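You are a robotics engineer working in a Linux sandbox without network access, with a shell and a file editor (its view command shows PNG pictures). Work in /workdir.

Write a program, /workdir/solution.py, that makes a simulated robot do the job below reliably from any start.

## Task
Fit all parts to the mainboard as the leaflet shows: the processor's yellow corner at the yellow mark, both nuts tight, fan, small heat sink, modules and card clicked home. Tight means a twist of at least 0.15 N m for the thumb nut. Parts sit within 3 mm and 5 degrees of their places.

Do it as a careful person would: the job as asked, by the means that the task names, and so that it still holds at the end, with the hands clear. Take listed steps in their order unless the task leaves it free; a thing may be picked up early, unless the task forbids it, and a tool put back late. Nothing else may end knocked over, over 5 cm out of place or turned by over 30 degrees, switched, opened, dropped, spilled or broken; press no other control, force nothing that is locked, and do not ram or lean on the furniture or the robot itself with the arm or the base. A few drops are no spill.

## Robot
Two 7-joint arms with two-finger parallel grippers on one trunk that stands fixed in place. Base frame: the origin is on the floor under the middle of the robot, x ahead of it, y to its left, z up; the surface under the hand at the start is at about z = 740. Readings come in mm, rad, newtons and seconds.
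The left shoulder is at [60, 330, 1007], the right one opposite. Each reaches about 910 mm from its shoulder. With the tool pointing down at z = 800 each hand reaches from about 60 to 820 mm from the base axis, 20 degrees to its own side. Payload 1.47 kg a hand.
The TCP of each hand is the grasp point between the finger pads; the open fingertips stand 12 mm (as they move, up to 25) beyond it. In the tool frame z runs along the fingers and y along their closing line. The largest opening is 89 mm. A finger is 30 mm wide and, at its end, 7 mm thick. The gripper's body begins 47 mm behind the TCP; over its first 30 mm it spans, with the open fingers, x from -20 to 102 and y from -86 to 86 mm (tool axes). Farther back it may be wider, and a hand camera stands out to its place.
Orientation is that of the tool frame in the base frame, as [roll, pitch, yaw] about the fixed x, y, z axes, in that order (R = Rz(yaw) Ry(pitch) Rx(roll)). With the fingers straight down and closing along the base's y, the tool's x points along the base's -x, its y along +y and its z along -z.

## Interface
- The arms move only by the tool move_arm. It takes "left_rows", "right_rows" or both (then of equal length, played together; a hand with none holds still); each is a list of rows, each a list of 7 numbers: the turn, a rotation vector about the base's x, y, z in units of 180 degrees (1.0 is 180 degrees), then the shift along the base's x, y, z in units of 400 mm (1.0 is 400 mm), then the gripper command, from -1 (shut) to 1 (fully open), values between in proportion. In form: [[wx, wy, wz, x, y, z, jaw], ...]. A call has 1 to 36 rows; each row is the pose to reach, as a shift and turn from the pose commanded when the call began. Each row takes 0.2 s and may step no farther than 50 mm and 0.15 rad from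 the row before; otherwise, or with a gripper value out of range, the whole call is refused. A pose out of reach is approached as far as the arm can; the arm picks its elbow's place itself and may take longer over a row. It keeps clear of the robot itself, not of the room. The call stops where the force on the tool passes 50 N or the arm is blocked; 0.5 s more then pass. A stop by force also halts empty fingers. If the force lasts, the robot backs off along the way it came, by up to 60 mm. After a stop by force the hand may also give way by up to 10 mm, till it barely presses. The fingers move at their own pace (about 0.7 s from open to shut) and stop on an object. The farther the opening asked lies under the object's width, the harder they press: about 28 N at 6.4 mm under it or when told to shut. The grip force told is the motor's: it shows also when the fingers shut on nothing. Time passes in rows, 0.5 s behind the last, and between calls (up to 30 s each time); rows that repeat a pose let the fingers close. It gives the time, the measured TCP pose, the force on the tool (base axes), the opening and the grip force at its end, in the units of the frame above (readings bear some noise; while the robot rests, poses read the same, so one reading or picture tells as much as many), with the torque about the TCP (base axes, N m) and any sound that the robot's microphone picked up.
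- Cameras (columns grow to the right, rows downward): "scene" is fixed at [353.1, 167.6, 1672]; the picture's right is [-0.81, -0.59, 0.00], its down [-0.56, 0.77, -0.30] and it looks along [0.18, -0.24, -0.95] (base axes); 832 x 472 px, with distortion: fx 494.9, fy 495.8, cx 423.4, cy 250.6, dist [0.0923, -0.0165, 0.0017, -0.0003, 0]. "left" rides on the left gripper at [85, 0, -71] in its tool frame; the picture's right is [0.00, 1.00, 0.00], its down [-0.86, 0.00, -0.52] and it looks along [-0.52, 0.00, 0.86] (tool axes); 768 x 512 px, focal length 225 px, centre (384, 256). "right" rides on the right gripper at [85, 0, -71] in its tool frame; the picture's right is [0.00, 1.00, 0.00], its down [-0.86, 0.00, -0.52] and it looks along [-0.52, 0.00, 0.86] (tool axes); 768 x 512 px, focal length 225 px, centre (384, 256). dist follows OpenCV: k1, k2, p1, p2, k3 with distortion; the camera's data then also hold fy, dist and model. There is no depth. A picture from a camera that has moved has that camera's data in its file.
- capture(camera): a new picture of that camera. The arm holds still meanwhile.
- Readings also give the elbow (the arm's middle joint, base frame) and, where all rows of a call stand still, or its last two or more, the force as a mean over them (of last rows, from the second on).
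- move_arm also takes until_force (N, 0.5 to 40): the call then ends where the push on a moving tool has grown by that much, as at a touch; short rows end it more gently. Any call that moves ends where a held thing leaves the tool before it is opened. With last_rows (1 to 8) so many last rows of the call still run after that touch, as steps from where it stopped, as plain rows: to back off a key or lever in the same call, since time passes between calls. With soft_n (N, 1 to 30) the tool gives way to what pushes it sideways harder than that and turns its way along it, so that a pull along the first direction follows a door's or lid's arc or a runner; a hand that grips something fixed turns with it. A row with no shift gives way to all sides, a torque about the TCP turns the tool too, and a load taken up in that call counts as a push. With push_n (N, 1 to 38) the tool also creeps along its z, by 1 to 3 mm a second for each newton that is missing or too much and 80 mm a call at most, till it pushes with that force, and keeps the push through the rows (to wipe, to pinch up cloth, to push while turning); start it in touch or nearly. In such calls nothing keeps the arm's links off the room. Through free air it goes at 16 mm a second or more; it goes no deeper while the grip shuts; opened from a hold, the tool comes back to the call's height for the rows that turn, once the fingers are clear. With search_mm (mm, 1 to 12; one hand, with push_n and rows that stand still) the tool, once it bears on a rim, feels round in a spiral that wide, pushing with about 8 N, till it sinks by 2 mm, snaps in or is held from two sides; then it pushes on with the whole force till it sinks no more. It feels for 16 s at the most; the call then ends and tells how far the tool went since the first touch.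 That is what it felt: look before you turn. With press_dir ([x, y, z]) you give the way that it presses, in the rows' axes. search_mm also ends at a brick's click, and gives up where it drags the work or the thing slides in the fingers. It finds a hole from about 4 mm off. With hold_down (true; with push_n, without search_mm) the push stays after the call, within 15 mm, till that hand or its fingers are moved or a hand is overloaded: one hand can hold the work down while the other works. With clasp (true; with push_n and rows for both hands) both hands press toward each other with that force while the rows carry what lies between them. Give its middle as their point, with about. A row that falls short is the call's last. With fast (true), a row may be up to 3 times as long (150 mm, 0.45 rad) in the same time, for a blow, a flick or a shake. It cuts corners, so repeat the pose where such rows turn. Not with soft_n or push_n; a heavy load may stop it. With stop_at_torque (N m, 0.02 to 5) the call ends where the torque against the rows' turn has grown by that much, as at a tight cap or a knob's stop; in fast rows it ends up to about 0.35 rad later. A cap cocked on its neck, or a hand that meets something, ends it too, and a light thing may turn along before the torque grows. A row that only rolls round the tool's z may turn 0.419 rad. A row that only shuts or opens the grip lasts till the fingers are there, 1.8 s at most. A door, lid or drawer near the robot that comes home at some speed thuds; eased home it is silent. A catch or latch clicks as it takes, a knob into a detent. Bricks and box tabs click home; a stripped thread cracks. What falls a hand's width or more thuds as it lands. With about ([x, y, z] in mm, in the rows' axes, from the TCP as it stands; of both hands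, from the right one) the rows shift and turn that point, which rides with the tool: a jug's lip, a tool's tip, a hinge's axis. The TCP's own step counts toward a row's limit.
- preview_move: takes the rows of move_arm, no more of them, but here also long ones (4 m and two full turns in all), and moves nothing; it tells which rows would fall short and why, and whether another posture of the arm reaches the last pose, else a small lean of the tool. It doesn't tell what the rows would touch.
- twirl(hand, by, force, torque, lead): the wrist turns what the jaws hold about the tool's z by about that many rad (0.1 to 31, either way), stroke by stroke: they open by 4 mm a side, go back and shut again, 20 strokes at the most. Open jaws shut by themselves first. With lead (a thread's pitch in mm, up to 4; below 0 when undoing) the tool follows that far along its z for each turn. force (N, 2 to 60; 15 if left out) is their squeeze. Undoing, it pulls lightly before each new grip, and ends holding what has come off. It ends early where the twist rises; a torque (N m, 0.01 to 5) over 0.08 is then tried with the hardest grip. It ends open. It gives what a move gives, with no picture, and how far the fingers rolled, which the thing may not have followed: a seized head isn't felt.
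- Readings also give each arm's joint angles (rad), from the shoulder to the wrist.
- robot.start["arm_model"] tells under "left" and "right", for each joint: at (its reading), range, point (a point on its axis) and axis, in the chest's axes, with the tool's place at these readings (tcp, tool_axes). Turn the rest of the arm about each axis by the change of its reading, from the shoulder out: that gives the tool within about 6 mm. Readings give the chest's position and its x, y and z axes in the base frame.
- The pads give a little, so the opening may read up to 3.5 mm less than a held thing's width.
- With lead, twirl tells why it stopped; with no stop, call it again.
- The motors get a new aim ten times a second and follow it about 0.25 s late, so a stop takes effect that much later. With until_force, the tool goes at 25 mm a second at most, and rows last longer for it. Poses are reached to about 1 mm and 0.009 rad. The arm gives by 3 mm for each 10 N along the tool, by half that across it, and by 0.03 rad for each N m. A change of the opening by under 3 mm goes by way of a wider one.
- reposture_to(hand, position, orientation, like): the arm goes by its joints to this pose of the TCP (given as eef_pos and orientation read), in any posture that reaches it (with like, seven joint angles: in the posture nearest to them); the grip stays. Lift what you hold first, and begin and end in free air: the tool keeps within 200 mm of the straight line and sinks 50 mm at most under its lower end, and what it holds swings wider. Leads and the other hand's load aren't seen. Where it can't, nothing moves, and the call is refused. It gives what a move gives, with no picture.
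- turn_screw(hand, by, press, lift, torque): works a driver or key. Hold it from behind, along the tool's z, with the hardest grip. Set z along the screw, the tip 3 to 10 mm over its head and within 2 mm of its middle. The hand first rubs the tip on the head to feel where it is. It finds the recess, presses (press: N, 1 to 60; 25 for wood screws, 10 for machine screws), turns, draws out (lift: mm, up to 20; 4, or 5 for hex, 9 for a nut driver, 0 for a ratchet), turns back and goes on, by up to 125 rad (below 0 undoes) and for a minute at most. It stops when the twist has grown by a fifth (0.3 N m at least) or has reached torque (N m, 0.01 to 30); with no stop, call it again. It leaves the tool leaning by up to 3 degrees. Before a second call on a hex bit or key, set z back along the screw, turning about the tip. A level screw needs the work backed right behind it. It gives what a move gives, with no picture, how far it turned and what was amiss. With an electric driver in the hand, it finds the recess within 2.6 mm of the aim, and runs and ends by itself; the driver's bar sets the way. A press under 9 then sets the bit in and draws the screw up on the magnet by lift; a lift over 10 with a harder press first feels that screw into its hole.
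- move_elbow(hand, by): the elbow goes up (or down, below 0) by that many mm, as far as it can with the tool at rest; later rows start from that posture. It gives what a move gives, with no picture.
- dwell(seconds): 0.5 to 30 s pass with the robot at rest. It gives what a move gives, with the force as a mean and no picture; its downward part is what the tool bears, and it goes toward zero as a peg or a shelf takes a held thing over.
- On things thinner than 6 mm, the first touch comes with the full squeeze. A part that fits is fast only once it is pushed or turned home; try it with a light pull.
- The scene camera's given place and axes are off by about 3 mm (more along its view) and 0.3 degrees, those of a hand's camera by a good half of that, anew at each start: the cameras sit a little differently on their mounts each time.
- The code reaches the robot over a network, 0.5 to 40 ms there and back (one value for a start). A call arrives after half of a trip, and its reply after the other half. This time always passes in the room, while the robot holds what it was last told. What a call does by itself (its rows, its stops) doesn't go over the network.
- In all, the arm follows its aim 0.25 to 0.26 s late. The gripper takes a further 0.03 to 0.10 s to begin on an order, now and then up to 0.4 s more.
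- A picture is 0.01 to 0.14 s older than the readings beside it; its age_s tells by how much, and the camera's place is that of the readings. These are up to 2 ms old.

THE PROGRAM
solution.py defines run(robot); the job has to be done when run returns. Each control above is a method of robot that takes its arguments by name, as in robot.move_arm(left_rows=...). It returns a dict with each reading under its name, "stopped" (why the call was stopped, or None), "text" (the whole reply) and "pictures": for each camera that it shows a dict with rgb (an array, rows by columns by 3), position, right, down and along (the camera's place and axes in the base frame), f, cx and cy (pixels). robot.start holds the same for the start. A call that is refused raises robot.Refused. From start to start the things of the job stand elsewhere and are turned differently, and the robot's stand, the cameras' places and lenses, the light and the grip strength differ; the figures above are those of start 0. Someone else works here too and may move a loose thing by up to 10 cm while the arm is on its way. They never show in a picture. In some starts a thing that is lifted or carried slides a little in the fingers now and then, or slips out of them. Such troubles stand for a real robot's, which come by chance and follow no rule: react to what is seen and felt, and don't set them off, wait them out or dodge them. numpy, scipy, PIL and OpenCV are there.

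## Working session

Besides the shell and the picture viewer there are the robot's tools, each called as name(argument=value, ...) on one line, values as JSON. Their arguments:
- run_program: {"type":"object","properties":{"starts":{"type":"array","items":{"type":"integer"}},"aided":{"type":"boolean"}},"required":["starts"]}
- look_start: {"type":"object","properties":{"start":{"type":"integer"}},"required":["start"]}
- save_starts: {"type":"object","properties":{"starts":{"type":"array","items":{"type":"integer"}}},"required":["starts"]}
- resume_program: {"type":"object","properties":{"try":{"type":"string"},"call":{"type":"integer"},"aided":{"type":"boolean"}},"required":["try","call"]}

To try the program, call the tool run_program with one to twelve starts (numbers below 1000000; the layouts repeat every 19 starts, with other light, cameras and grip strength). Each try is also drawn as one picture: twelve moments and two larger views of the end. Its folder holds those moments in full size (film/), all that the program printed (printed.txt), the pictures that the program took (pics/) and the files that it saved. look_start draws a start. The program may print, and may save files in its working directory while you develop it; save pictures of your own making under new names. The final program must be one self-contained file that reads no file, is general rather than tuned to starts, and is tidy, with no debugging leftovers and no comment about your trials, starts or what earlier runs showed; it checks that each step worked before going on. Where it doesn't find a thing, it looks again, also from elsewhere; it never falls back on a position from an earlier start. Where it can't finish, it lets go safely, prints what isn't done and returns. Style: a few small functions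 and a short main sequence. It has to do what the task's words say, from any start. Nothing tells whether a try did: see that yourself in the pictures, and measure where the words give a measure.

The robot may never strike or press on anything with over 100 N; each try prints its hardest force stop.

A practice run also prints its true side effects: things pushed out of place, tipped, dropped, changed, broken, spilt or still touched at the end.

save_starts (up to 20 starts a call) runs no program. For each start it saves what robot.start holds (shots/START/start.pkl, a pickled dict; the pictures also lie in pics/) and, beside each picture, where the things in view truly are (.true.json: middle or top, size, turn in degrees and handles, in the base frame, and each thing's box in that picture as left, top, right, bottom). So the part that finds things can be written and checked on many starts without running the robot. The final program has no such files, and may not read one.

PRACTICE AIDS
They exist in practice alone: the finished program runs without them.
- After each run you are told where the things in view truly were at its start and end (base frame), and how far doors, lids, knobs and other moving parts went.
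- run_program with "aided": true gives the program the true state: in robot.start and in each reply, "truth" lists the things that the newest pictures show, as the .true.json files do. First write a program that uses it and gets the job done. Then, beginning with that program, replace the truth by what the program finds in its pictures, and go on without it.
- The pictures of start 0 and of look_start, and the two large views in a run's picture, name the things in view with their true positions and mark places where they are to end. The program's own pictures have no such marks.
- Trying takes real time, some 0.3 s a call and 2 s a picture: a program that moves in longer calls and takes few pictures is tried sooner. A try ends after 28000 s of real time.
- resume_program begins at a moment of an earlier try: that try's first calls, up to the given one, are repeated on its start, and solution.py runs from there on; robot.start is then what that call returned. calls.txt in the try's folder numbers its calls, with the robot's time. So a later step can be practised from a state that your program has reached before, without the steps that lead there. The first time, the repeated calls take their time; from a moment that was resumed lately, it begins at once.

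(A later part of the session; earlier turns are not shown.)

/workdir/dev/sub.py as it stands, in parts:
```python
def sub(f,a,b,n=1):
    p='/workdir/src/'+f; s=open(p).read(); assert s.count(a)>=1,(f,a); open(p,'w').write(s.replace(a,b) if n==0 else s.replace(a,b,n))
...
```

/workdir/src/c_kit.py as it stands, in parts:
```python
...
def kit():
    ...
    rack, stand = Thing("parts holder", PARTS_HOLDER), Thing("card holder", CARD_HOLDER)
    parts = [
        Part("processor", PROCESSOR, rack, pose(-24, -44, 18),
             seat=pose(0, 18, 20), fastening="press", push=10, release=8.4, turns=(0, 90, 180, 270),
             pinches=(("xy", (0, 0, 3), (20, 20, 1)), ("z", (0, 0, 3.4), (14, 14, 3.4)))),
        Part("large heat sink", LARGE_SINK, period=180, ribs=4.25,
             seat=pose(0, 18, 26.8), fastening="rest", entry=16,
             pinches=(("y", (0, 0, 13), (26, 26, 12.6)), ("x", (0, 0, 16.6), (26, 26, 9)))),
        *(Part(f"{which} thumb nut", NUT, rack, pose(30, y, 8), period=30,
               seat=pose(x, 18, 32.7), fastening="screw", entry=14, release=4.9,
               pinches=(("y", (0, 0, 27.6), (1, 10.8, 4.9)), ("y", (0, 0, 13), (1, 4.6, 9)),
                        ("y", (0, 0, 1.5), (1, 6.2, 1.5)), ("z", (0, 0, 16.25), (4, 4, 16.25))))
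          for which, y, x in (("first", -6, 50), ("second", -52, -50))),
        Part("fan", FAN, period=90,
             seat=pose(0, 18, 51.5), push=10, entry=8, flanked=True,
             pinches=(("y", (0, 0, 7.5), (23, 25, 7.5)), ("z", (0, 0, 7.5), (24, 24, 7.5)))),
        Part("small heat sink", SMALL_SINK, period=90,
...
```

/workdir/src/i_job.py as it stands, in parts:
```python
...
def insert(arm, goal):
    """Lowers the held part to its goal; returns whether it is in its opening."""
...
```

```bash
cd /workdir; for d in 032_start227 033_start227 033_start242; do echo == $d; awk '/===== first thumb/,/===== fan/' runs/$d/log.txt | grep -E 'plan|torques|RESULT| roll .*stop_at_torque.: 0.15|held' | sed -E 's/^ *#[0-9]+ [0-9]+s (.) roll.* at \[[^]]* ([0-9.]+) *\] e.* tw (-?[0-9]+) st [0-9]+ *(stopped)?.*/R\1 z\2 tw\3 \4;/; s/ thumb nut//' | grep -v 'held $' | awk '/^R[lr]/{printf "%s ",$0; next}{print}' | cut -c1-260; done
```

```text
== 032_start227
  plan first 5.8 [r 2.6 w22 tip [ 0.   0.  14.5] tilt 0 st 379 tw -11] [r 3.2 w22 tip [ 0.   0.  14.5] tilt 0 st 499 tw 26]
  RESULT insert first [ 0.5 -0.1 -0.3] False
  plan second 5.9 [r 2.4 w22 tip [ 0.   0.  14.5] tilt 0 st 334 tw -43] [r 3.5 w22 tip [ 0.   0.  14.5] tilt 0 st 549 tw 35]
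  RESULT insert second [-0.   0.3 -0.6] False
Rr z821.1 tw160 ; Rr z820.4 tw160 ; Rr z820.8 tw160 ; Rr z820.4 tw160 ; Rr z821.2 tw160 ; Rr z821.1 tw160 ;   RESULT screw first False
Rl z820.1 tw-140 ; Rl z821.5 tw-140 ; Rl z820.8 tw-140 ; Rl z821.4 tw-140 ; Rl z821.1 tw-140 ; Rl z820.7 tw-140 ; Rl z820.8 tw-140 ; Rl z821.1 tw-96 stopped;         torques [0.09 0.15 0.18 0.2  0.23 0.27]
  RESULT screw second True
Rr z821.5 tw-82 stopped;         torques [0.02 0.04 0.05 0.07 0.13 0.13 0.14 0.14 0.14 0.15 0.16 0.18 0.18 0.19 0.2  0.2 ]
  RESULT screw first True
Rl z821.9 tw153 stopped;         torques [-0.01 -0.01  0.    0.    0.08  0.1   0.1   0.2   0.23  0.24]
  RESULT screw second True
== 033_start227
  plan first 6.0 [r 2.6 w22 tip [ 0.   0.  14.5] tilt 0 st 378 tw -11] [r 3.4 w22 tip [ 0.   0.  14.5] tilt 0 st 499 tw -64]
     held truth-est [-0.4  1.2  0.4] yaw -1.0 tilt 0
     held truth-est [0.6 0.4 1.2] yaw -1.0 tilt 0
  RESULT insert first [-0.  -1.1 -1.1] False
  plan second 5.9 [r 2.4 w22 tip [ 0.   0.  14.5] tilt 0 st 333 tw -43] [r 3.5 w22 tip [ 0.   0.  14.5] tilt 0 st 549 tw 35]
     held truth-est [0.1 0.  0.1] yaw -121.0 tilt 0
     held truth-est [ 0.4 -0.1 -0.2] yaw -121.0 tilt 0
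  RESULT insert second [ 0.2 -0.1 -0.6] False
Rr z821. tw160 ; Rr z820.8 tw160 ; Rr z821. tw160 ; Rr z820.3 tw160 ; Rr z820.6 tw160 ; Rr z821.2 tw160 ;   RESULT screw first False
Rl z820.1 tw-140 ; Rl z820.3 tw-140 ; Rl z820.9 tw-140 ; Rl z821.1 tw-140 ; Rl z820.8 tw-140 ; Rl z821.1 tw-140 ; Rl z821.1 tw-140 ; Rl z821.6 tw92 stopped;         torques [0.07 0.11 0.16 0.21 0.22 0.24]
  RESULT screw second True
Rr z820.4 tw-128 stopped;         torques [0.05 0.13 0.13 0.2  0.2  0.22]
  RESULT screw first True
Rl z820.8 tw158 stopped;         torques [0.04 0.1  0.19 0.2  0.2  0.27]
  RESULT screw second True
== 033_start242
  plan first 6.1 [r 2.7 w22 tip [ 0.   0.  14.5] tilt 0 st 381 tw -40] [r 3.4 w22 tip [ 0.   0.  14.5] tilt 0 st 540 tw 27]
     held truth-est [ 0.7  0.5 -0.2] yaw -149.0 tilt 1
     held truth-est [ 0.1  0.6 -0.2] yaw -149.0 tilt 0
  RESULT insert first [-0.4 -0.2 -0.6] False
  plan second 6.1 [r 2.4 w22 tip [ 0.   0.  14.5] tilt 0 st 338 tw -37] [r 3.7 w22 tip [ 0.   0.  14.5] tilt 0 st 590 tw 34]
     held truth-est [ 0.3 -0.2 -0.7] yaw -148.0 tilt 0
     held truth-est [ 0.1 -0.3 -1. ] yaw -149.0 tilt 1
  RESULT insert second [-3.3 -0.   7.6] False
  RESULT insert second [-0.4 -0.3 -0.5] False
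Rr z820.4 tw160 ; Rr z820.6 tw160 ; Rr z820.7 tw160 ; Rr z821.6 tw160 ; Rr z820.4 tw160 ; Rr z821.6 tw160 ;   RESULT screw first False
Rl z819.8 tw-140 ; Rl z821.4 tw-140 ; Rl z820.6 tw-140 ; Rl z821.6 tw-141 ; Rl z821.5 tw-140 ; Rl z820.5 tw-140 ; Rl z820.2 tw-140 ; Rl z821.7 tw106 stopped;         torques [0.   0.   0.01 0.04 0.06 0.06 0.07 0.08 0.09 0.11 0.14 0.14 0.14 0.15 0.18 0.19]
  RESULT screw second True
Rr z821.6 tw-113 stopped;         torques [0.01 0.06 0.07 0.08 0.09 0.09 0.1  0.1  0.11 0.12 0.13 0.16 0.17 0.17 0.18 0.19]
  RESULT screw first True
Rl z822.1 tw154 stopped;         torques [0.01 0.01 0.02 0.08 0.09 0.09 0.09 0.12 0.14 0.14 0.15 0.15 0.16 0.18 0.19 0.22]
  RESULT screw second True
```

```bash
cd /workdir; ls; ls src dev; wc -l src/*; cat dev/final.py; cat dev/build.sh
```

```text
__pycache__
dev
pics
runs
shots
solution.py
src
start0
dev:
audit.py
ba.py
build.sh
cands.py
cpucheck.py
dr.sh
drops.py
drun.sh
dtest.py
ev.sh
final.py
fv.py
geo.py
layouts.pkl
lib0.py
lib1.py
measure.py
mkresume.py
mont.py
off.py
prof.py
replay.py
res.sh
sides.py
sinks.py
slippy.py
sub.py
trace.py

src:
a_head.py
b_shape.py
c_kit.py
d_fit.py
e_search.py
e_tumble.py
f_arm.py
g_bench.py
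h_plan.py
i_job.py
   77 src/a_head.py
  106 src/b_shape.py
  141 src/c_kit.py
  170 src/d_fit.py
   96 src/e_search.py
  170 src/e_tumble.py
  212 src/f_arm.py
  220 src/g_bench.py
  148 src/h_plan.py
  408 src/i_job.py
 1748 total
"""Builds the final program: the sources without the lines that only log."""
import glob, re, sys
text = ''.join(open(f).read() for f in sorted(glob.glob('/workdir/src/*.py')))
lines = [l for l in text.split('\n') if not re.match(r"\s*(note\(|trace\(|_T\[)", l)]
text = '\n'.join(lines)
assert not re.search(r'\b(note|trace|truth_of|told|desc)\(|_T\[', text)
open(sys.argv[1] if len(sys.argv) > 1 else '/workdir/solution.py', 'w').write(text)
compile(text, 'solution.py', 'exec')
print(len(lines), 'lines; longest', max(map(len, lines)), '; over 120:', sum(len(l) > 120 for l in lines))
#!/bin/sh
cd /workdir; cat src/*.py dev/trace.py $1 > solution.py; python3 -m py_compile solution.py && wc -l solution.py
```

```bash
cd /workdir; python3 dev/final.py; cp solution.py /tmp/final_036.py; cp -r src /tmp/src_036; cat src/i_job.py
```

```text
1727 lines; longest 120 ; over 120: 0


# ---------------------------------------------------------------- carrying

HOVER = 45
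MEETING = (490, 0)


def take(arm, part, grip):
    """Shuts the fingers on the part, a little deeper if they slide off; returns whether they have it."""
    arm.go(behind(part.frame @ grip.hand, 25))
    for hand in (behind(part.frame @ grip.hand, -deeper) for deeper in (0, 1.3)):
        arm.go(hand, step=4, until_force=5)
        if norm(gap(arm.frame, hand)) > 4.5:
            break
        if norm((hand - arm.frame)[:3, 3]) > 1:
            arm.shift(*(hand - arm.frame)[:3, 3])
        error = gap(arm.frame, hand)
        arm.jaws(0)
        if -3.5 < arm.width - grip.width < 2.5 and arm.width > grip.width / 2:
            part.put(arm.frame @ nudge(error * (1, 0, 1, 0, 1, 0)) @ inv(grip.hand), arm)
            arm.held, arm.span = part, grip.width
            return True
        if arm.width < grip.width / 2:
            arm.go(behind(arm.aim, 6))
        arm.jaws(grip.width + PLAY)
    let_go(arm, grip.width + PLAY)
    return False


def let_go(arm, opening, distance=HOVER):
    """Opens the fingers and draws them back; at first step by step, because the hand swerves as it sets off."""
    arm.unload()
    start = arm.frame
    arm.jaws(opening)
    for back in (1, 2, 3, 4.5, 6, 9, 13, 19, distance):
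        arm.go(behind(start, back), step=15)


def shove(bench, part):
    """Sweeps a part that lies where the fingers cannot grip it toward open ground."""
    arm, middle = bench.nearest_arm(part.frame), moved(part.frame, part.shape.middle)
    corners, covered, sweeps = moved(part.frame, part.shape.dots), depth_gauge(bench.scene(part)), []
    for angle, turn, aside, depth in itertools.product(range(0, 360, 15), range(0, 360, 90), (-7, 0, 7), (2, 5, 9)):
        way, height = pose(yaw=angle)[:3, 0], corners[:, 2].max() - depth
        hand = pose(*middle[:2], height + fingertip(0), angle) @ pose(y=aside, yaw=turn) @ DOWN
        back = ((middle - corners[corners[:, 2] > height - 1]) @ way).max() + (18.5 if turn % 180 == 0 else 11)
        path = [pose(*way * along) @ hand for along in np.linspace(-back, 30 - back, 4)]
        cost = sum(crowding(bench, frame, 0, 0, part) for frame in path) + arm.strain(hand) + 10 / depth + back / 5
        ground = covered(corners + way * np.reshape((10, 20, 35), (3, 1, 1)))
        sweeps.append((cost + abs(aside) / 3 + np.interp(ground, (-15, 0, 6), (-30, 0, 54)).mean(), path[0], path[-1]))
    cost, start, end = cheapest(*sweeps)
    if cost > LIMIT:
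        raise Trouble(f"the {part.name} lies out of the fingers' reach")
    note('RESULT shove', part.name, round(cost, 1), desc(start), desc(end))
    bench.misses.append(start)
    arm.opening = 0
    arm.travel(raised(start, HOVER))
    arm.go(start, end, step=3, until_force=5)
    arm.unload()
    arm.go(raised(arm.aim, HOVER), step=10)


def pick(bench, part):
    """Finds the part, grips it and draws it straight up; returns the Hold that it is to be fitted with."""
    for attempt in range(5):
        first, last = plan(bench, part)
        if first is None:
            shove(bench, part)
            raise Lost(f"the {part.name} had to be pushed free")
        arm = first.arm
        part.put(first.frame, part.base)
        bench.use(arm)
        arm.opening = first.grip.width + PLAY
        arm.travel(behind(part.frame @ first.grip.hand, HOVER))
        found_often = part.fallen and attempt > 1
        if (found_often or bench.see(part, arm, [arm.look()])) and norm(gap(first.frame, part.frame)) < 8:
            if not take(arm, part, first.grip):
                bench.misses.append(part.frame @ first.grip.hand)
                raise Lost(f"the fingers missed the {part.name}")
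            arm.go(raised(arm.aim, 20), step=5)
            return last
    raise Trouble(f"the {part.name} cannot be made out")


def meeting_pose(hands):
    """A pose of the part above the table that suits both arms, given each arm's hand in the part's frame."""
    (right, first), (left, second) = sorted(hands, key=lambda pair: pair[0].side)
    turn = Rotation.align_vectors([[0, 1, 0]], [first[:3, 2] - second[:3, 2]])[0]
    level = nudge(np.r_[0, 0, 0, turn.as_rotvec(degrees=True)])
    corners = np.vstack([moved(hand, hand_shape(20).corners) for hand in (first, second)])
    choices = []
    for pitch, roll, yaw in itertools.product(range(0, 360, 15), (-20, 0, 20), (-30, 0, 30)):
        frame = pose(*MEETING, 0, yaw, 0, roll) @ pose(pitch=pitch) @ level
        frame = raised(frame, TRAVEL_Z - moved(frame, corners)[:, 2].min())
        cost = sum(arm.strain(frame @ hand) + (tilt_of(frame @ hand) / 45) ** 2 for arm, hand in hands)
        choices.append((cost, frame))
    return cheapest(*choices)[1]


def hand_over(bench, giver, hold):
    """Passes the held part to the other hand; returns the Hold that it is to be fitted with, or None."""
    part, taker = giver.held, hold.arm
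    for _ in range(3):
        giver.travel(meeting_pose([(giver, inv(part.place)), (taker, hold.grip.hand)]) @ inv(part.place))
        taker.opening, expected = hold.grip.width + PLAY, part.frame
        taker.travel(behind(expected @ hold.grip.hand, 130))
        taker.go(behind(expected @ hold.grip.hand, 35))
        bench.see_held(giver, [giver.look(), taker.look()], LOOSE_IN_HAND, part.turns)
        if norm(gap(expected, part.frame)) < 15 and take(taker, part, hold.grip):
            giver.held = None
            let_go(giver, giver.span + 6, 130)
            giver.park()
            return hold
        taker.go(behind(taker.aim, 90))
        hold = plan_taking(bench, giver)
        if hold is None:
            break
    taker.park()


def set_down(bench, arm):
    """Lays what the arm holds on the freest bit of the table."""
    part, spots = arm.held, grid_over(bench.area + [[10, 0], [-35, 0]], 10).reshape(-1, 2)
    dots = np.vstack([moved(frame, shape.dots[::3])[:, :2] for shape, frame in bench.scene(part)])
    hands = [arm.upright(*spot, TABLE_Z + 40, 0) for spot in spots]
    hand = cheapest(*((arm.strain(hand) - norm(dots - hand[:2, 3], axis=1).min(), hand) for hand in hands))[1]
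    corners = np.vstack([hand_shape(round(arm.width)).corners, moved(part.place, part.shape.corners)])
    hand = raised(hand, TABLE_Z - moved(hand, corners)[:, 2].min())
    arm.travel(raised(hand, 25))
    arm.go(raised(hand, -5), step=3, until_force=3)
    arm.release().fallen = True
    let_go(arm, arm.span + PLAY)


# ---------------------------------------------------------------- fitting

def line_up(bench, arm, goal, height, slack):
    """Holds the part over its goal on the board, and measures board and part afresh."""
    def hand():
        return bench.board.frame @ goal @ inv(arm.held.place)

    for _ in range(4):
        expected = hand()
        arm.travel(raised(expected, height))
        view = arm.look()
        bench.see_held(arm, [view], slack)
        if bench.see(bench.board, arm, [view]) and norm(gap(expected, hand())) < 8:
            return
    raise Trouble("the mainboard cannot be made out")


def press(arm, goal, limit):
    """Pushes the held part down in line with its goal, until it clicks, resists or strays."""
    for _ in range(25):
        error = (goal - arm.held.frame)[:3, 3]
        note('      rel', (-error).round(1))
        if arm.ear.clicked or arm.force[2] > limit or norm(error[:2]) > 2.5 or error[2] > 9:
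            return
        arm.shift(*(0.5 * error[:2] + 0.06 * arm.force[:2]), -1.2)


def coax(arm, goal):
    """Helps a part that bears on a rim into its opening: along a slot, or else round in a spiral."""
    arm.unload(5)
    if arm.held.slotted:
        arm.follow([pose(*goal[:3, 0] * along) @ arm.aim for along in (1.2, 2.4, 0, -1.2, -2.4, 0)])
    else:
        arm.follow([arm.aim] * 2, push_n=max(arm.held.push, 8), search_mm=4, press_dir=[0, 0, -1])
        arm.aim = arm.frame


def insert(arm, goal):
    """Lowers the held part to its goal; returns whether it is in its opening."""
    part, ear = arm.held, arm.ear
    arm.go(raised(goal, part.entry + 2 - part.release) @ inv(part.place), step=5, until_force=4)
    arm.go(raised(goal, -1) @ inv(part.place), step=1.5, until_force=3)
    for attempt in range(3):
        if part.fastening != "press":
            press(arm, goal, part.push)
        error = (part.frame - goal)[:3, 3]
        note('RESULT insert', part.name, error.round(1), ear.clicked)
        if ear.clicked or part.fastening != "click" and error[2] < 1.5 or norm(error[:2]) > 4 or attempt == 2:
            break
        coax(arm, goal)
    return ear.clicked or error[2] < (4 if part.slotted else 1.5) and norm(error[:2]) < 2.5


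def place(bench, arm, goal, slack):
    """Sets the held part into its place on the board and lets go of it."""
    part = arm.held
    line_up(bench, arm, goal, 75, slack)
    for _ in range(4):
        line_up(bench, arm, goal, part.entry + 10, slack)
        if insert(arm, bench.board.frame @ goal):
            arm.release().put(bench.board.frame @ raised(goal, -part.release - 0.5), bench.board)
            part.fallen = False
            let_go(arm, arm.span + PLAY - 4)
            if part.fastening == "rest":
                bench.see(part, arm, [arm.look()])
            return
        arm.unload()
        arm.go(raised(arm.aim, 25), step=5)
        slack = LOOSE_IN_HAND
    set_down(bench, arm)
    raise Lost(f"the {part.name} did not go in")


def carry(bench, part):
    """Takes a part from where it is to its place."""
    hold, picker = pick(bench, part), part.base
    if hold and hold.arm is not picker:
        hold = hand_over(bench, picker, hold)
    if hold is None:
        set_down(bench, picker)
        raise Lost(f"the {part.name} had to be laid down")
    slack = LOOSE_IN_HAND if part.fallen or hold.arm is not picker else IN_HAND
    place(bench, hold.arm, inv(bench.board.frame) @ hold.frame, slack)


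def over(arm, place):
    """The easier pose of the hand that has its fingertips at a place, closing along its y axis."""
    hands = [behind(place @ pose(yaw=turn) @ DOWN, fingertip(0)) for turn in (0, 180)]
    return arm.within_reach(min(hands, key=arm.strain))


def press_down(bench, part, force):
    """Draws a part over its seat with the shut fingers and presses on it; returns whether it is home."""
    arm = bench.nearest_arm(part.frame)
    seat = cheapest(*((norm(gap(seat, part.frame)), seat) for seat in part.alike(bench.board.frame @ part.seat)))[1]
    hand = over(arm, seat @ pose(0, 3.5 * part.slotted, part.shape.high[2]))
    x, y, _, _, _, yaw = gap(seat, part.frame)
    touch = seat @ pose(x, y, 0, yaw) @ inv(seat) @ hand
    arm.opening, bench.ear.clicked = 0, False
    arm.travel(raised(touch, 20))
    arm.go(raised(touch, -2), step=1.5, until_force=3)
    if norm((x, y, yaw)) > 1.5:
        arm.follow(arm.route(arm.aim, raised(hand, (arm.aim - hand)[2, 3] - 1), 1))
    for _ in range(20):
        if arm.force[2] < force and not bench.ear.clicked and (arm.frame - hand)[2, 3] > -4:
            arm.shift(0, 0, -1.2)
    error = (arm.frame - hand)[:3, 3]
    arm.unload()
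    arm.go(raised(hand, HOVER), step=10)
    home = bench.ear.clicked if part.fastening == "click" else abs(error[2]) < 1.5 and norm(error) < 5
    note('RESULT press_down', part.name, bench.ear.clicked, error.round(1))
    if home:
        part.put(seat, bench.board)
    return home


def install(bench, part):
    """Brings a part home, again and again if need be."""
    bench.ear.clicked, presses = False, 0
    for _ in range(14):
        note('=====', part.name)
        try:
            if presses == 3 or not bench.in_seat(part):
                presses = 0
                carry(bench, part)
            elif part.fastening in ("rest", "screw") or bench.ear.clicked:
                return
            elif press_down(bench, part, part.push + 4 * presses):
                return
            else:
                presses += 1
                raise Lost(f"the {part.name} is not home")
        except Lost as lost:
            note('RESULT lost', lost)
            print(f"Looking again, because {lost}.")
            bench.find_fallen(part)
    raise Trouble(f"the {part.name} keeps getting lost")


def straighten(bench, part):
    """Looks along a part in its slot and pinches it upright if it leans; returns whether it was upright already."""
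    arm = min(bench.arms, key=lambda arm: norm((arm.frame - part.frame)[:3, 3]))
    top, width = part.seat @ pose(z=part.shape.high[2] - 5), np.ptp(part.shape.corners[:, 1])
    arm.opening = width + PLAY - 1
    arm.travel(raised(over(arm, bench.board.frame @ top), 25))
    view = arm.look()
    if not bench.see(bench.board, arm, [view]):
        return False
    seat, hand = bench.board.frame @ part.seat, over(arm, bench.board.frame @ top)
    frame, sure = fit(part.shape, seat, [view], bench.scene(part), (1, 0.05, 0.5, 5, 0.05, 0.05), (8, 4, 2.5))
    note('RESULT lean', part.name, f'{gap(seat, frame)[3]:.1f} {sure:.2f}', truth_of(part)[-7:])
    if sure > SURE and abs(gap(seat, frame)[3]) < 2.5:
        return True
    arm.go(hand, step=4, until_force=5)
    for opening in (arm.opening, arm.opening, width - 1, width - 1, width - 1):
        arm.opening = opening
        arm.go(hand)
    let_go(arm, width + PLAY - 1, 25)
    return False


def true_up(bench, parts):
    """Straightens parts that stand side by side, until all of them are seen to be upright."""
    for _ in range(5):
        if all([straighten(bench, part) for part in parts]):
            return
    print("This may still lean:", ", ".join(part.name for part in parts))


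def secure(bench, fitted):
    """If a catch has let go of one of the fitted parts, presses on each in turn until it takes again."""
    parts = [part for part in fitted if part.fastening == "click"]
    for extra, part in itertools.product((0, 5), parts):
        if bench.ear.catches < len(parts):
            press_down(bench, part, part.push + extra)
    if bench.ear.catches < len(parts):
        raise Trouble("a part has come out of its catch")


# ---------------------------------------------------------------- nuts

KNOB = 21.6


def twist_tight(arm):
    """Twists on in short steps; returns whether the nut resists with more than the twist asked for."""
    twists = [0, 0]
    for _ in range(16):
        twists = sorted(twists + [arm.torque[2] if arm.roll(9, stop_at_torque=0.3) else 0.3])
        if twists[-3] > 0.19:
            break
    note('      torques', np.array(twists[2:]))
    return twists[-2] > 0.16


def screw(bench, nut, strokes):
    """Turns a nut down by so many strokes at most; returns whether it is tight."""
    note('=====', 'screw', nut.name)
    arm = bench.nearest_arm(nut.frame)
    first, last = TWIST_RANGE[::-arm.side]

    def around_nut():
        return arm.upright(*moved(bench.board.frame @ nut.seat, (0, 0, 23.8 + fingertip(KNOB))), first)

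    arm.opening = KNOB + PLAY
    arm.travel(raised(around_nut(), HOVER))
    if not bench.see(bench.board, arm, [arm.look()]):
        arm.travel(raised(around_nut(), HOVER))
    resists = tight = False
    for _ in range(strokes):
        if not arm.go(around_nut(), step=4, until_force=6):
            break
        arm.jaws(0)
        if abs(arm.width - KNOB) > 2.5:
            break
        tight = resists and twist_tight(arm)
        resists = not (resists or arm.roll(abs(last - first), stop_at_torque=0.15))
        arm.jaws(KNOB + PLAY)
        if tight:
            break
        arm.roll(arm.side * (arm.twist(arm.aim) - first))
    let_go(arm, KNOB + PLAY)
    note('RESULT screw', nut.name, tight)
    return tight


def tighten(bench, nuts):
    """Runs the first nut down, then tightens both in turn.  A nut that has come off is put on again."""
    screw(bench, nuts[0], 6)
    for nut in nuts[::-1] + nuts[1:]:
        for _ in range(4):
            if screw(bench, nut, 14):
                break
            bench.find_fallen(nut)
            install(bench, nut)
        else:
            raise Trouble(f"the {nut.name} does not come tight")


# ---------------------------------------------------------------- the job

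def clear_away(bench, arm):
    """Frees a hand of what it still holds, and takes it away from the work."""
    try:
        if arm.held:
            arm.unload()
            set_down(bench, arm)
        arm.park()
    except (Trouble, arm.robot.Refused) as trouble:
        print(f"While clearing away, {trouble}.")


def run(robot):
    bench = Bench(robot)
    _T['bench'] = bench
    nuts = [part for part in bench.parts if part.fastening == "screw"]
    fitted = []
    try:
        bench.get_bearings()
        for part in bench.parts:
            install(bench, part)
            if part is nuts[-1]:
                tighten(bench, nuts)
            true_up(bench, [other for other in fitted + [part] if other.sways])
            secure(bench, fitted + [part])
            fitted.append(part)
        print(f"All parts are fitted, the nuts are tight and {bench.ear.catches} catches hold.")
    except (Trouble, robot.Refused) as trouble:
        print(f"Stopped, because {trouble}. Not done:", ", ".join(part.name for part in bench.parts[len(fitted):]))
        note('RESULT stopped', trouble)
    finally:
        for arm in bench.arms:
            clear_away(bench, arm)
```

```bash
cd /workdir; cat src/a_head.py src/f_arm.py
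```

```text
"""Assembles the mainboard kit in the order of its leaflet.

Every thing is described by a few convex solids.  The hand cameras find a thing
by matching its top view, then by fitting its edges.  Each part is picked up,
measured in the fingers, pressed home by force and checked before the next.
Lengths are in mm, angles in degrees unless said otherwise.
"""
import collections
import contextlib
import dataclasses
import functools
import itertools
import math

import cv2
import numpy as np
from scipy.ndimage import gaussian_filter
from scipy.spatial import ConvexHull
from scipy.spatial.transform import Rotation

TABLE_Z = 740.0


class Trouble(Exception):
    """A step did not work."""


class Lost(Trouble):
    """A part is not where it was thought to be."""


# ---------------------------------------------------------------- poses

def pose(x=0.0, y=0.0, z=0.0, yaw=0.0, pitch=0.0, roll=0.0):
    frame = np.eye(4)
    frame[:3, :3] = Rotation.from_euler("xyz", [roll, pitch, yaw], degrees=True).as_matrix()
    frame[:3, 3] = x, y, z
    return frame


def nudge(step):
    """The pose of a small shift (3 values) and rotation vector (3 values)."""
    frame = np.eye(4)
    frame[:3, :3] = cv2.Rodrigues(np.radians(step[3:6]))[0]
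    frame[:3, 3] = step[:3]
    return frame


def gap(a, b):
    """Shift and rotation vector from pose a to pose b, in a's axes."""
    between = inv(a) @ b
    return np.r_[between[:3, 3], Rotation.from_matrix(between[:3, :3]).as_rotvec(degrees=True)]


def moved(frame, points):
    return np.asarray(points, float) @ frame[:3, :3].T + frame[:3, 3]


def raised(frame, height):
    return pose(z=height) @ frame


def behind(hand, distance):
    return hand @ pose(z=-distance)


def yaw_of(frame):
    return math.degrees(math.atan2(-frame[0, 1], frame[1, 1]))


def unit(vectors):
    return vectors / np.maximum(np.linalg.norm(vectors, axis=-1, keepdims=True), 1e-9)


inv, norm = np.linalg.inv, np.linalg.norm




# ---------------------------------------------------------------- arms

DOWN = pose(yaw=180, roll=180)
LENS = pose(85, 0, -71) @ pose(pitch=-31.15) @ pose(yaw=90)
WRIST_LENGTH, WRIST_OFFSET, FULL_STRETCH = 247.0, 76.0, 644.0
TWIST_RANGE = (-140, 160)
TRAVEL_Z = TABLE_Z + 95
RESTING_JOINTS = [0, -0.45, 0, 2.45, 0, 1.1, 0]


def in_axes(frames, vectors):
    """The x, y and z parts of vectors in the axes of frames."""
    return np.einsum("...ji,...j->i...", frames[..., :3, :3], vectors)


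def tilt_of(hands):
    return np.degrees(np.arccos(np.clip(-hands[..., 2, 2], -1, 1)))


class Ear:
    """What the microphone tells of the catches: each snaps as it takes, and pops if it lets go again."""

    def __init__(self):
        self.catches, self.clicked = 0, False

    def listen(self, reply):
        heard = str(reply.get("heard"))
        change = heard.count("snap") - heard.count("pop")
        if change:
            self.catches, self.clicked = self.catches + change, change > 0


class Arm:
    """One arm: its readings, its moves and its camera."""

    def __init__(self, robot, name, ear):
        self.robot, self.name, self.ear, self.side = robot, name, ear, 1 if name == "left" else -1
        self.shoulder = np.add(robot.start["chest position"], robot.start["arm_model"][name]["point"][0])
        self.mount, self.gain = LENS, np.ones(3)
        self.held, self.span = None, 0.0
        self.read(robot.start)
        self.aim, self.opening = self.frame, min(self.width, 89.0)

    def read(self, reply):
        self.frame = pose(*reply[self.name + "_eef_pos"], *np.degrees(reply[self.name + "_orientation"])[::-1])
        self.force = np.array(reply.get(self.name + "_mean force", reply[self.name + "_ft_force"]))
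        self.torque = np.array(reply[self.name + "_torque"])
        self.width = reply[self.name + "_gripper_width"]
        self.joints = reply[self.name + "_joint angles"]
        self.stopped = reply["stopped"] or ""
        self.ear.listen(reply)

    def bearing(self, frame):
        x, y = frame[:2, 3] - self.shoulder[:2]
        return math.degrees(math.atan2(y, x))

    def twist(self, hands):
        """How far the wrist is turned from its middle, where the camera is on the far side."""
        forearm = unit((hands[..., :3, 3] - self.shoulder) * (1, 1, 0)) - (0, 0, 0.6)
        x, y, _ = in_axes(hands, forearm)
        return self.side * np.degrees(np.arctan2(y, x))

    def stretch(self, hands):
        """The distance from shoulder to wrist that a pose needs."""
        x, y, z = in_axes(hands, self.shoulder - hands[..., :3, 3])
        return np.hypot(np.hypot(x, y) - WRIST_OFFSET, z + WRIST_LENGTH)

    def strain(self, hands):
        """How awkward poses are for the arm; infinite where it cannot take them."""
        stretch, twist = self.stretch(hands), self.twist(hands)
        possible = (stretch < FULL_STRETCH + 8) & (TWIST_RANGE[0] < twist) & (twist < TWIST_RANGE[1])
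        strain = np.maximum(stretch - FULL_STRETCH + 12, 0) / 2 + stretch / 200 + (twist / 130) ** 2
        return np.where(possible, strain, np.inf)

    def upright(self, x, y, z, twist):
        """A pose with the fingers straight down."""
        return pose(x, y, z, self.bearing(pose(x, y)) + self.side * twist - 180) @ DOWN

    def within_reach(self, frame, limit=FULL_STRETCH):
        """The pose, leaned toward the shoulder about its lowest point if it is too far away."""
        tip = self.held.place if self.held else pose(z=20)
        pivot = pose(*(frame @ tip)[:3, 3], self.bearing(frame))
        for lean in np.arange(0, 45, 0.25):
            leaned = pivot @ pose(pitch=-lean) @ inv(pivot) @ frame
            if self.stretch(leaned) <= limit:
                break
        return leaned

    def route(self, start, goal, step):
        """Poses on the line between two poses, with the wrist turning the way that it can."""
        roll = self.side * (self.twist(start) - self.twist(goal))
        rest = gap(start, goal @ pose(yaw=-roll))[3:]
        shift = goal[:3, 3] - start[:3, 3]
        count = max(1, math.ceil(max(norm(shift) / step, (norm(rest[:2]) + abs(rest[2] + roll)) / 7)))
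        frames = []
        for share in np.arange(1, count + 1) / count:
            frame = start @ nudge(np.r_[0, 0, 0, share * rest]) @ pose(yaw=share * roll)
            frame[:3, 3] = start[:3, 3] + share * shift
            frames.append(frame)
        return frames

    def follow(self, frames, **options):
        """Runs through the poses as far as the arm can take them; returns whether nothing stopped it."""
        rows = []
        for frame in frames[:36]:
            turn = Rotation.from_matrix(frame[:3, :3] @ self.aim[:3, :3].T).as_rotvec() / np.pi
            rows.append([*turn.tolist(), *((frame - self.aim)[:3, 3] / 400).tolist(), self.opening / 44.5 - 1])
        self.read(self.robot.move_arm(**{self.name + "_rows": rows}, **options))
        stopped, self.aim = self.stopped, frames[len(rows) - 1]
        if not stopped and norm((self.aim - self.frame)[:3, 3]) > 2 and norm(self.force) < 3:
            self.read(self.robot.dwell(seconds=0.5))
        error = gap(self.aim, self.frame)
        self.aim = self.frame if stopped or norm(error[:3]) > 3 else self.aim @ nudge(0.4 * error)
        trace(self, frames, options)
        self.check_hold(stopped)
        rest = [] if stopped or norm(error) > 30 else frames[36:]
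        if "left the tool" in stopped:    # a thing that the empty fingers only touched
            rest = frames[np.argmin([norm(gap(frame, self.frame)) for frame in frames]):]
        return self.follow(self.route(self.aim, rest[0], 40) + rest[1:], **options) if rest else not stopped

    def check_hold(self, stopped=""):
        if self.held and (self.width < self.span / 2 or "left the tool" in stopped):
            part = self.release()
            self.jaws(self.span + 10)
            raise Lost(f"the {part.name} slipped out of the fingers")

    def release(self, base=None):
        part, self.held = self.held, None
        part.put(part.frame, base)
        return part

    def shift(self, x, y, z, **options):
        return self.follow([pose(x, y, z) @ self.aim], **options)

    def go(self, *goals, step=40, **options):
        """Moves in straight lines through the poses and comes to rest at the last."""
        frames = [self.aim]
        for goal in goals:
            frames += self.route(frames[-1], self.within_reach(goal), step)
        arrived = self.follow(frames[1:] + frames[-1:], **options)
        if not arrived and not options:
            raise Trouble(f"the {self.name} arm was stopped on its way")
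        return arrived

    def cross(self, goal):
        """Goes up until the hand and what it holds pass over everything, across, and down to a pose."""
        corners = hand_shape(0).corners
        if self.held:
            corners = np.vstack([corners, moved(self.held.place, self.held.shape.corners)])
        safe = TRAVEL_Z - min((corners @ frame[2, :3]).min() for frame in self.route(self.aim, goal, 40) + [self.aim])
        over = [raised(frame, max(0, safe - frame[2, 3])) for frame in (self.aim, goal)]
        self.go(*(self.within_reach(frame, FULL_STRETCH - 15) for frame in over), goal)

    def untangle(self):
        """Brings the arm back to its plain posture, in free air beside the work."""
        angles = Rotation.from_matrix(self.resting()[:3, :3]).as_euler("xyz").tolist()
        for rest in (raised(self.resting(), height) for height in (0, 80, 160)):
            note('RESULT untangle', np.array(self.joints))
            self.cross(rest)
            with contextlib.suppress(self.robot.Refused):
                return self.read(self.robot.reposture_to(
                    hand=self.name, position=rest[:3, 3].tolist(), orientation=angles, like=RESTING_JOINTS))

    def travel(self, goal):
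        """Goes to a pose, keeping the elbow on top so that the joints stay clear of their stops."""
        if norm((goal - self.aim)[:2, 3]) < 15 and norm(gap(self.aim, goal)[3:]) < 10:
            return self.go(goal)
        if abs(self.joints[2]) > 0.6:
            self.read(self.robot.move_elbow(hand=self.name, by=150))
            note('elbow', np.array(self.joints), _T['t'], gap(self.aim, self.frame))
        if abs(self.joints[4]) > 2.4 and not self.held:
            self.untangle()
        self.cross(goal)
        if abs(self.joints[0]) > 2.6 or norm(gap(self.within_reach(goal), self.frame)) > 12:
            self.untangle()
            self.cross(goal)

    def roll(self, angle, **options):
        """Turns the hand about its fingers, clockwise from behind."""
        shares = np.linspace(0, 1, int(abs(angle) / 23.2) + 2)[1:]
        return self.follow([self.aim @ pose(yaw=share * angle) for share in shares], **options)

    def unload(self, force=0.0):
        """Backs off until the hand presses down with no more than about this force."""
        for _ in range(5):
            excess = self.force - (0, 0, min(force, self.force[2]))
            if norm(excess) > 2.5:
                self.shift(*(excess * (0.08, 0.08, 0.3)))

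    def jaws(self, opening):
        self.opening = min(opening, 89.0)
        self.follow([self.aim])

    def resting(self):
        return self.upright(400, 320 * self.side, TABLE_Z + 220, 0)

    def park(self):
        if norm((self.resting() - self.aim)[:3, 3]) > 10:
            self.travel(self.resting())

    def look(self):
        self.read(self.robot.dwell(seconds=0.5))
        self.check_hold()
        reply = self.robot.capture(camera=self.name)
        self.ear.listen(reply)
        return View(reply["pictures"][self.name], self)

    def look_at(self, x, y, height, twist):
        self.travel(self.within_reach(self.upright(x, y, TABLE_Z + height, twist), FULL_STRETCH - 25))
        return self.look()
```

```bash
cd /workdir; python3 - <<'E'
import sys; sys.path.insert(0,'dev')
from sub import sub
sub('src/i_job.py','''    twists = [0, 0]
    for _ in range(16):''','''    twists = [0, 0]
    for _ in range(28):''')
E
grep -n "range(28)" src/i_job.py; cat dev/audit.py; cat dev/res.sh; dev/build.sh dev/audit.py
```

```text
def _audit(bench, tag, cameras):
    seen = {}
    for camera in cameras:
        cap = bench.arms[0].robot.capture(camera=camera); _T['calls'] += 1; bench.ear.listen(cap)
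        th = cap.get('truth') or []
        for t in (th['things'] if isinstance(th, dict) else th):
            seen[t['name'], *t['centre']] = t
    out = []
    for part in bench.parts:
        if part.base is not bench.board: continue
        key = part.name.replace('first ', '').replace('second ', '')
        mid = moved(bench.board.frame @ part.seat, part.shape.middle)
        c = [t for t in seen.values() if t['name'] in (key, 'processor ' + key) and norm((mid - t['centre'])[:2]) < 10]
        if c:
            d = (np.array(c[0]['centre']) - mid) @ bench.board.frame[:3, :3]
            out.append(f"{part.name[:2]}{key[:3]}:{c[0].get('tilt')}" + (f"({d[1]:+.1f})" if part.slotted else ''))
    note('AUDIT', tag, *out)
_secure0, _run0 = secure, run
def secure(bench, fitted):
    _secure0(bench, fitted)
    if fitted[-1].slotted: _audit(bench, fitted[-1].name[:9], ('left', 'right'))
def run(robot):
    _run0(robot)
    _audit(_T['bench'], 'end', ('scene', 'left', 'right'))
#!/bin/bash
# usage: res.sh RUN [starts]
r=$1; shift
for d in $(ls -dv /workdir/runs/${r}_start*); do s=${d##*start}; if [ $# -gt 0 ] && [[ ! " $* " =~ " $s " ]]; then continue; fi
echo -n "[$s] "; grep -h 'RESULT' $d/log.txt | sed -E 's/ *RESULT //; s/first /1/; s/second /2/; s/thumb nut/nut/; s/ heat sink//; s/memory module/mem/; s/ module//; s/processor/cpu/; s/clock //; s/video //' | python3 -c "
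import sys,re
o=[]
for l in sys.stdin:
    l=l.strip(); m=re.match(r'insert (\S+) \[(.*)\] (\w+)',l)
    if m:
        e=[float(x) for x in m[2].split()]; ok=m[3]=='True' or (m[1] in('cpu','large','1nut','2nut','cell') and e[2]<1.5 and abs(e[0])+abs(e[1])<3)
        if not ok: o.append(f'{m[1]}({e[0]:.1f},{e[1]:.1f},{e[2]:.1f})')
        else: o.append(m[1][:2])
    elif l.startswith('screw'): o.append('T' if 'True' in l else 't')
    elif l.startswith('press_down'): o.append('pd'+l.split()[-2][0]+l.split()[-1])
    else: o.append('<'+l[:60]+'>')
print(' '.join(o))"; done
1825 solution.py
Traceback (most recent call last):
  File "<stdin>", line 3, in <module>
  File "/workdir/dev/sub.py", line 2, in sub
    p='/workdir/src/'+f; s=open(p).read(); assert s.count(a)>=1,(f,a); open(p,'w').write(s.replace(a,b) if n==0 else s.replace(a,b,n))
                           ~~~~^^^
FileNotFoundError: [Errno 2] No such file or directory: '/workdir/src/src/i_job.py'
```

```bash
cd /workdir; python3 - <<'E'
import sys; sys.path.insert(0,'dev')
from sub import sub
sub('i_job.py','''    twists = [0, 0]
    for _ in range(16):''','''    twists = [0, 0]
    for _ in range(28):''')
E
grep -n "range(28)" src/i_job.py; python3 dev/final.py; cp solution.py /tmp/final_036.py
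```

```text
323:    for _ in range(28):
1727 lines; longest 120 ; over 120: 0
```

```bash
cd /workdir; dev/build.sh dev/audit.py
```

```text
1825 solution.py
```

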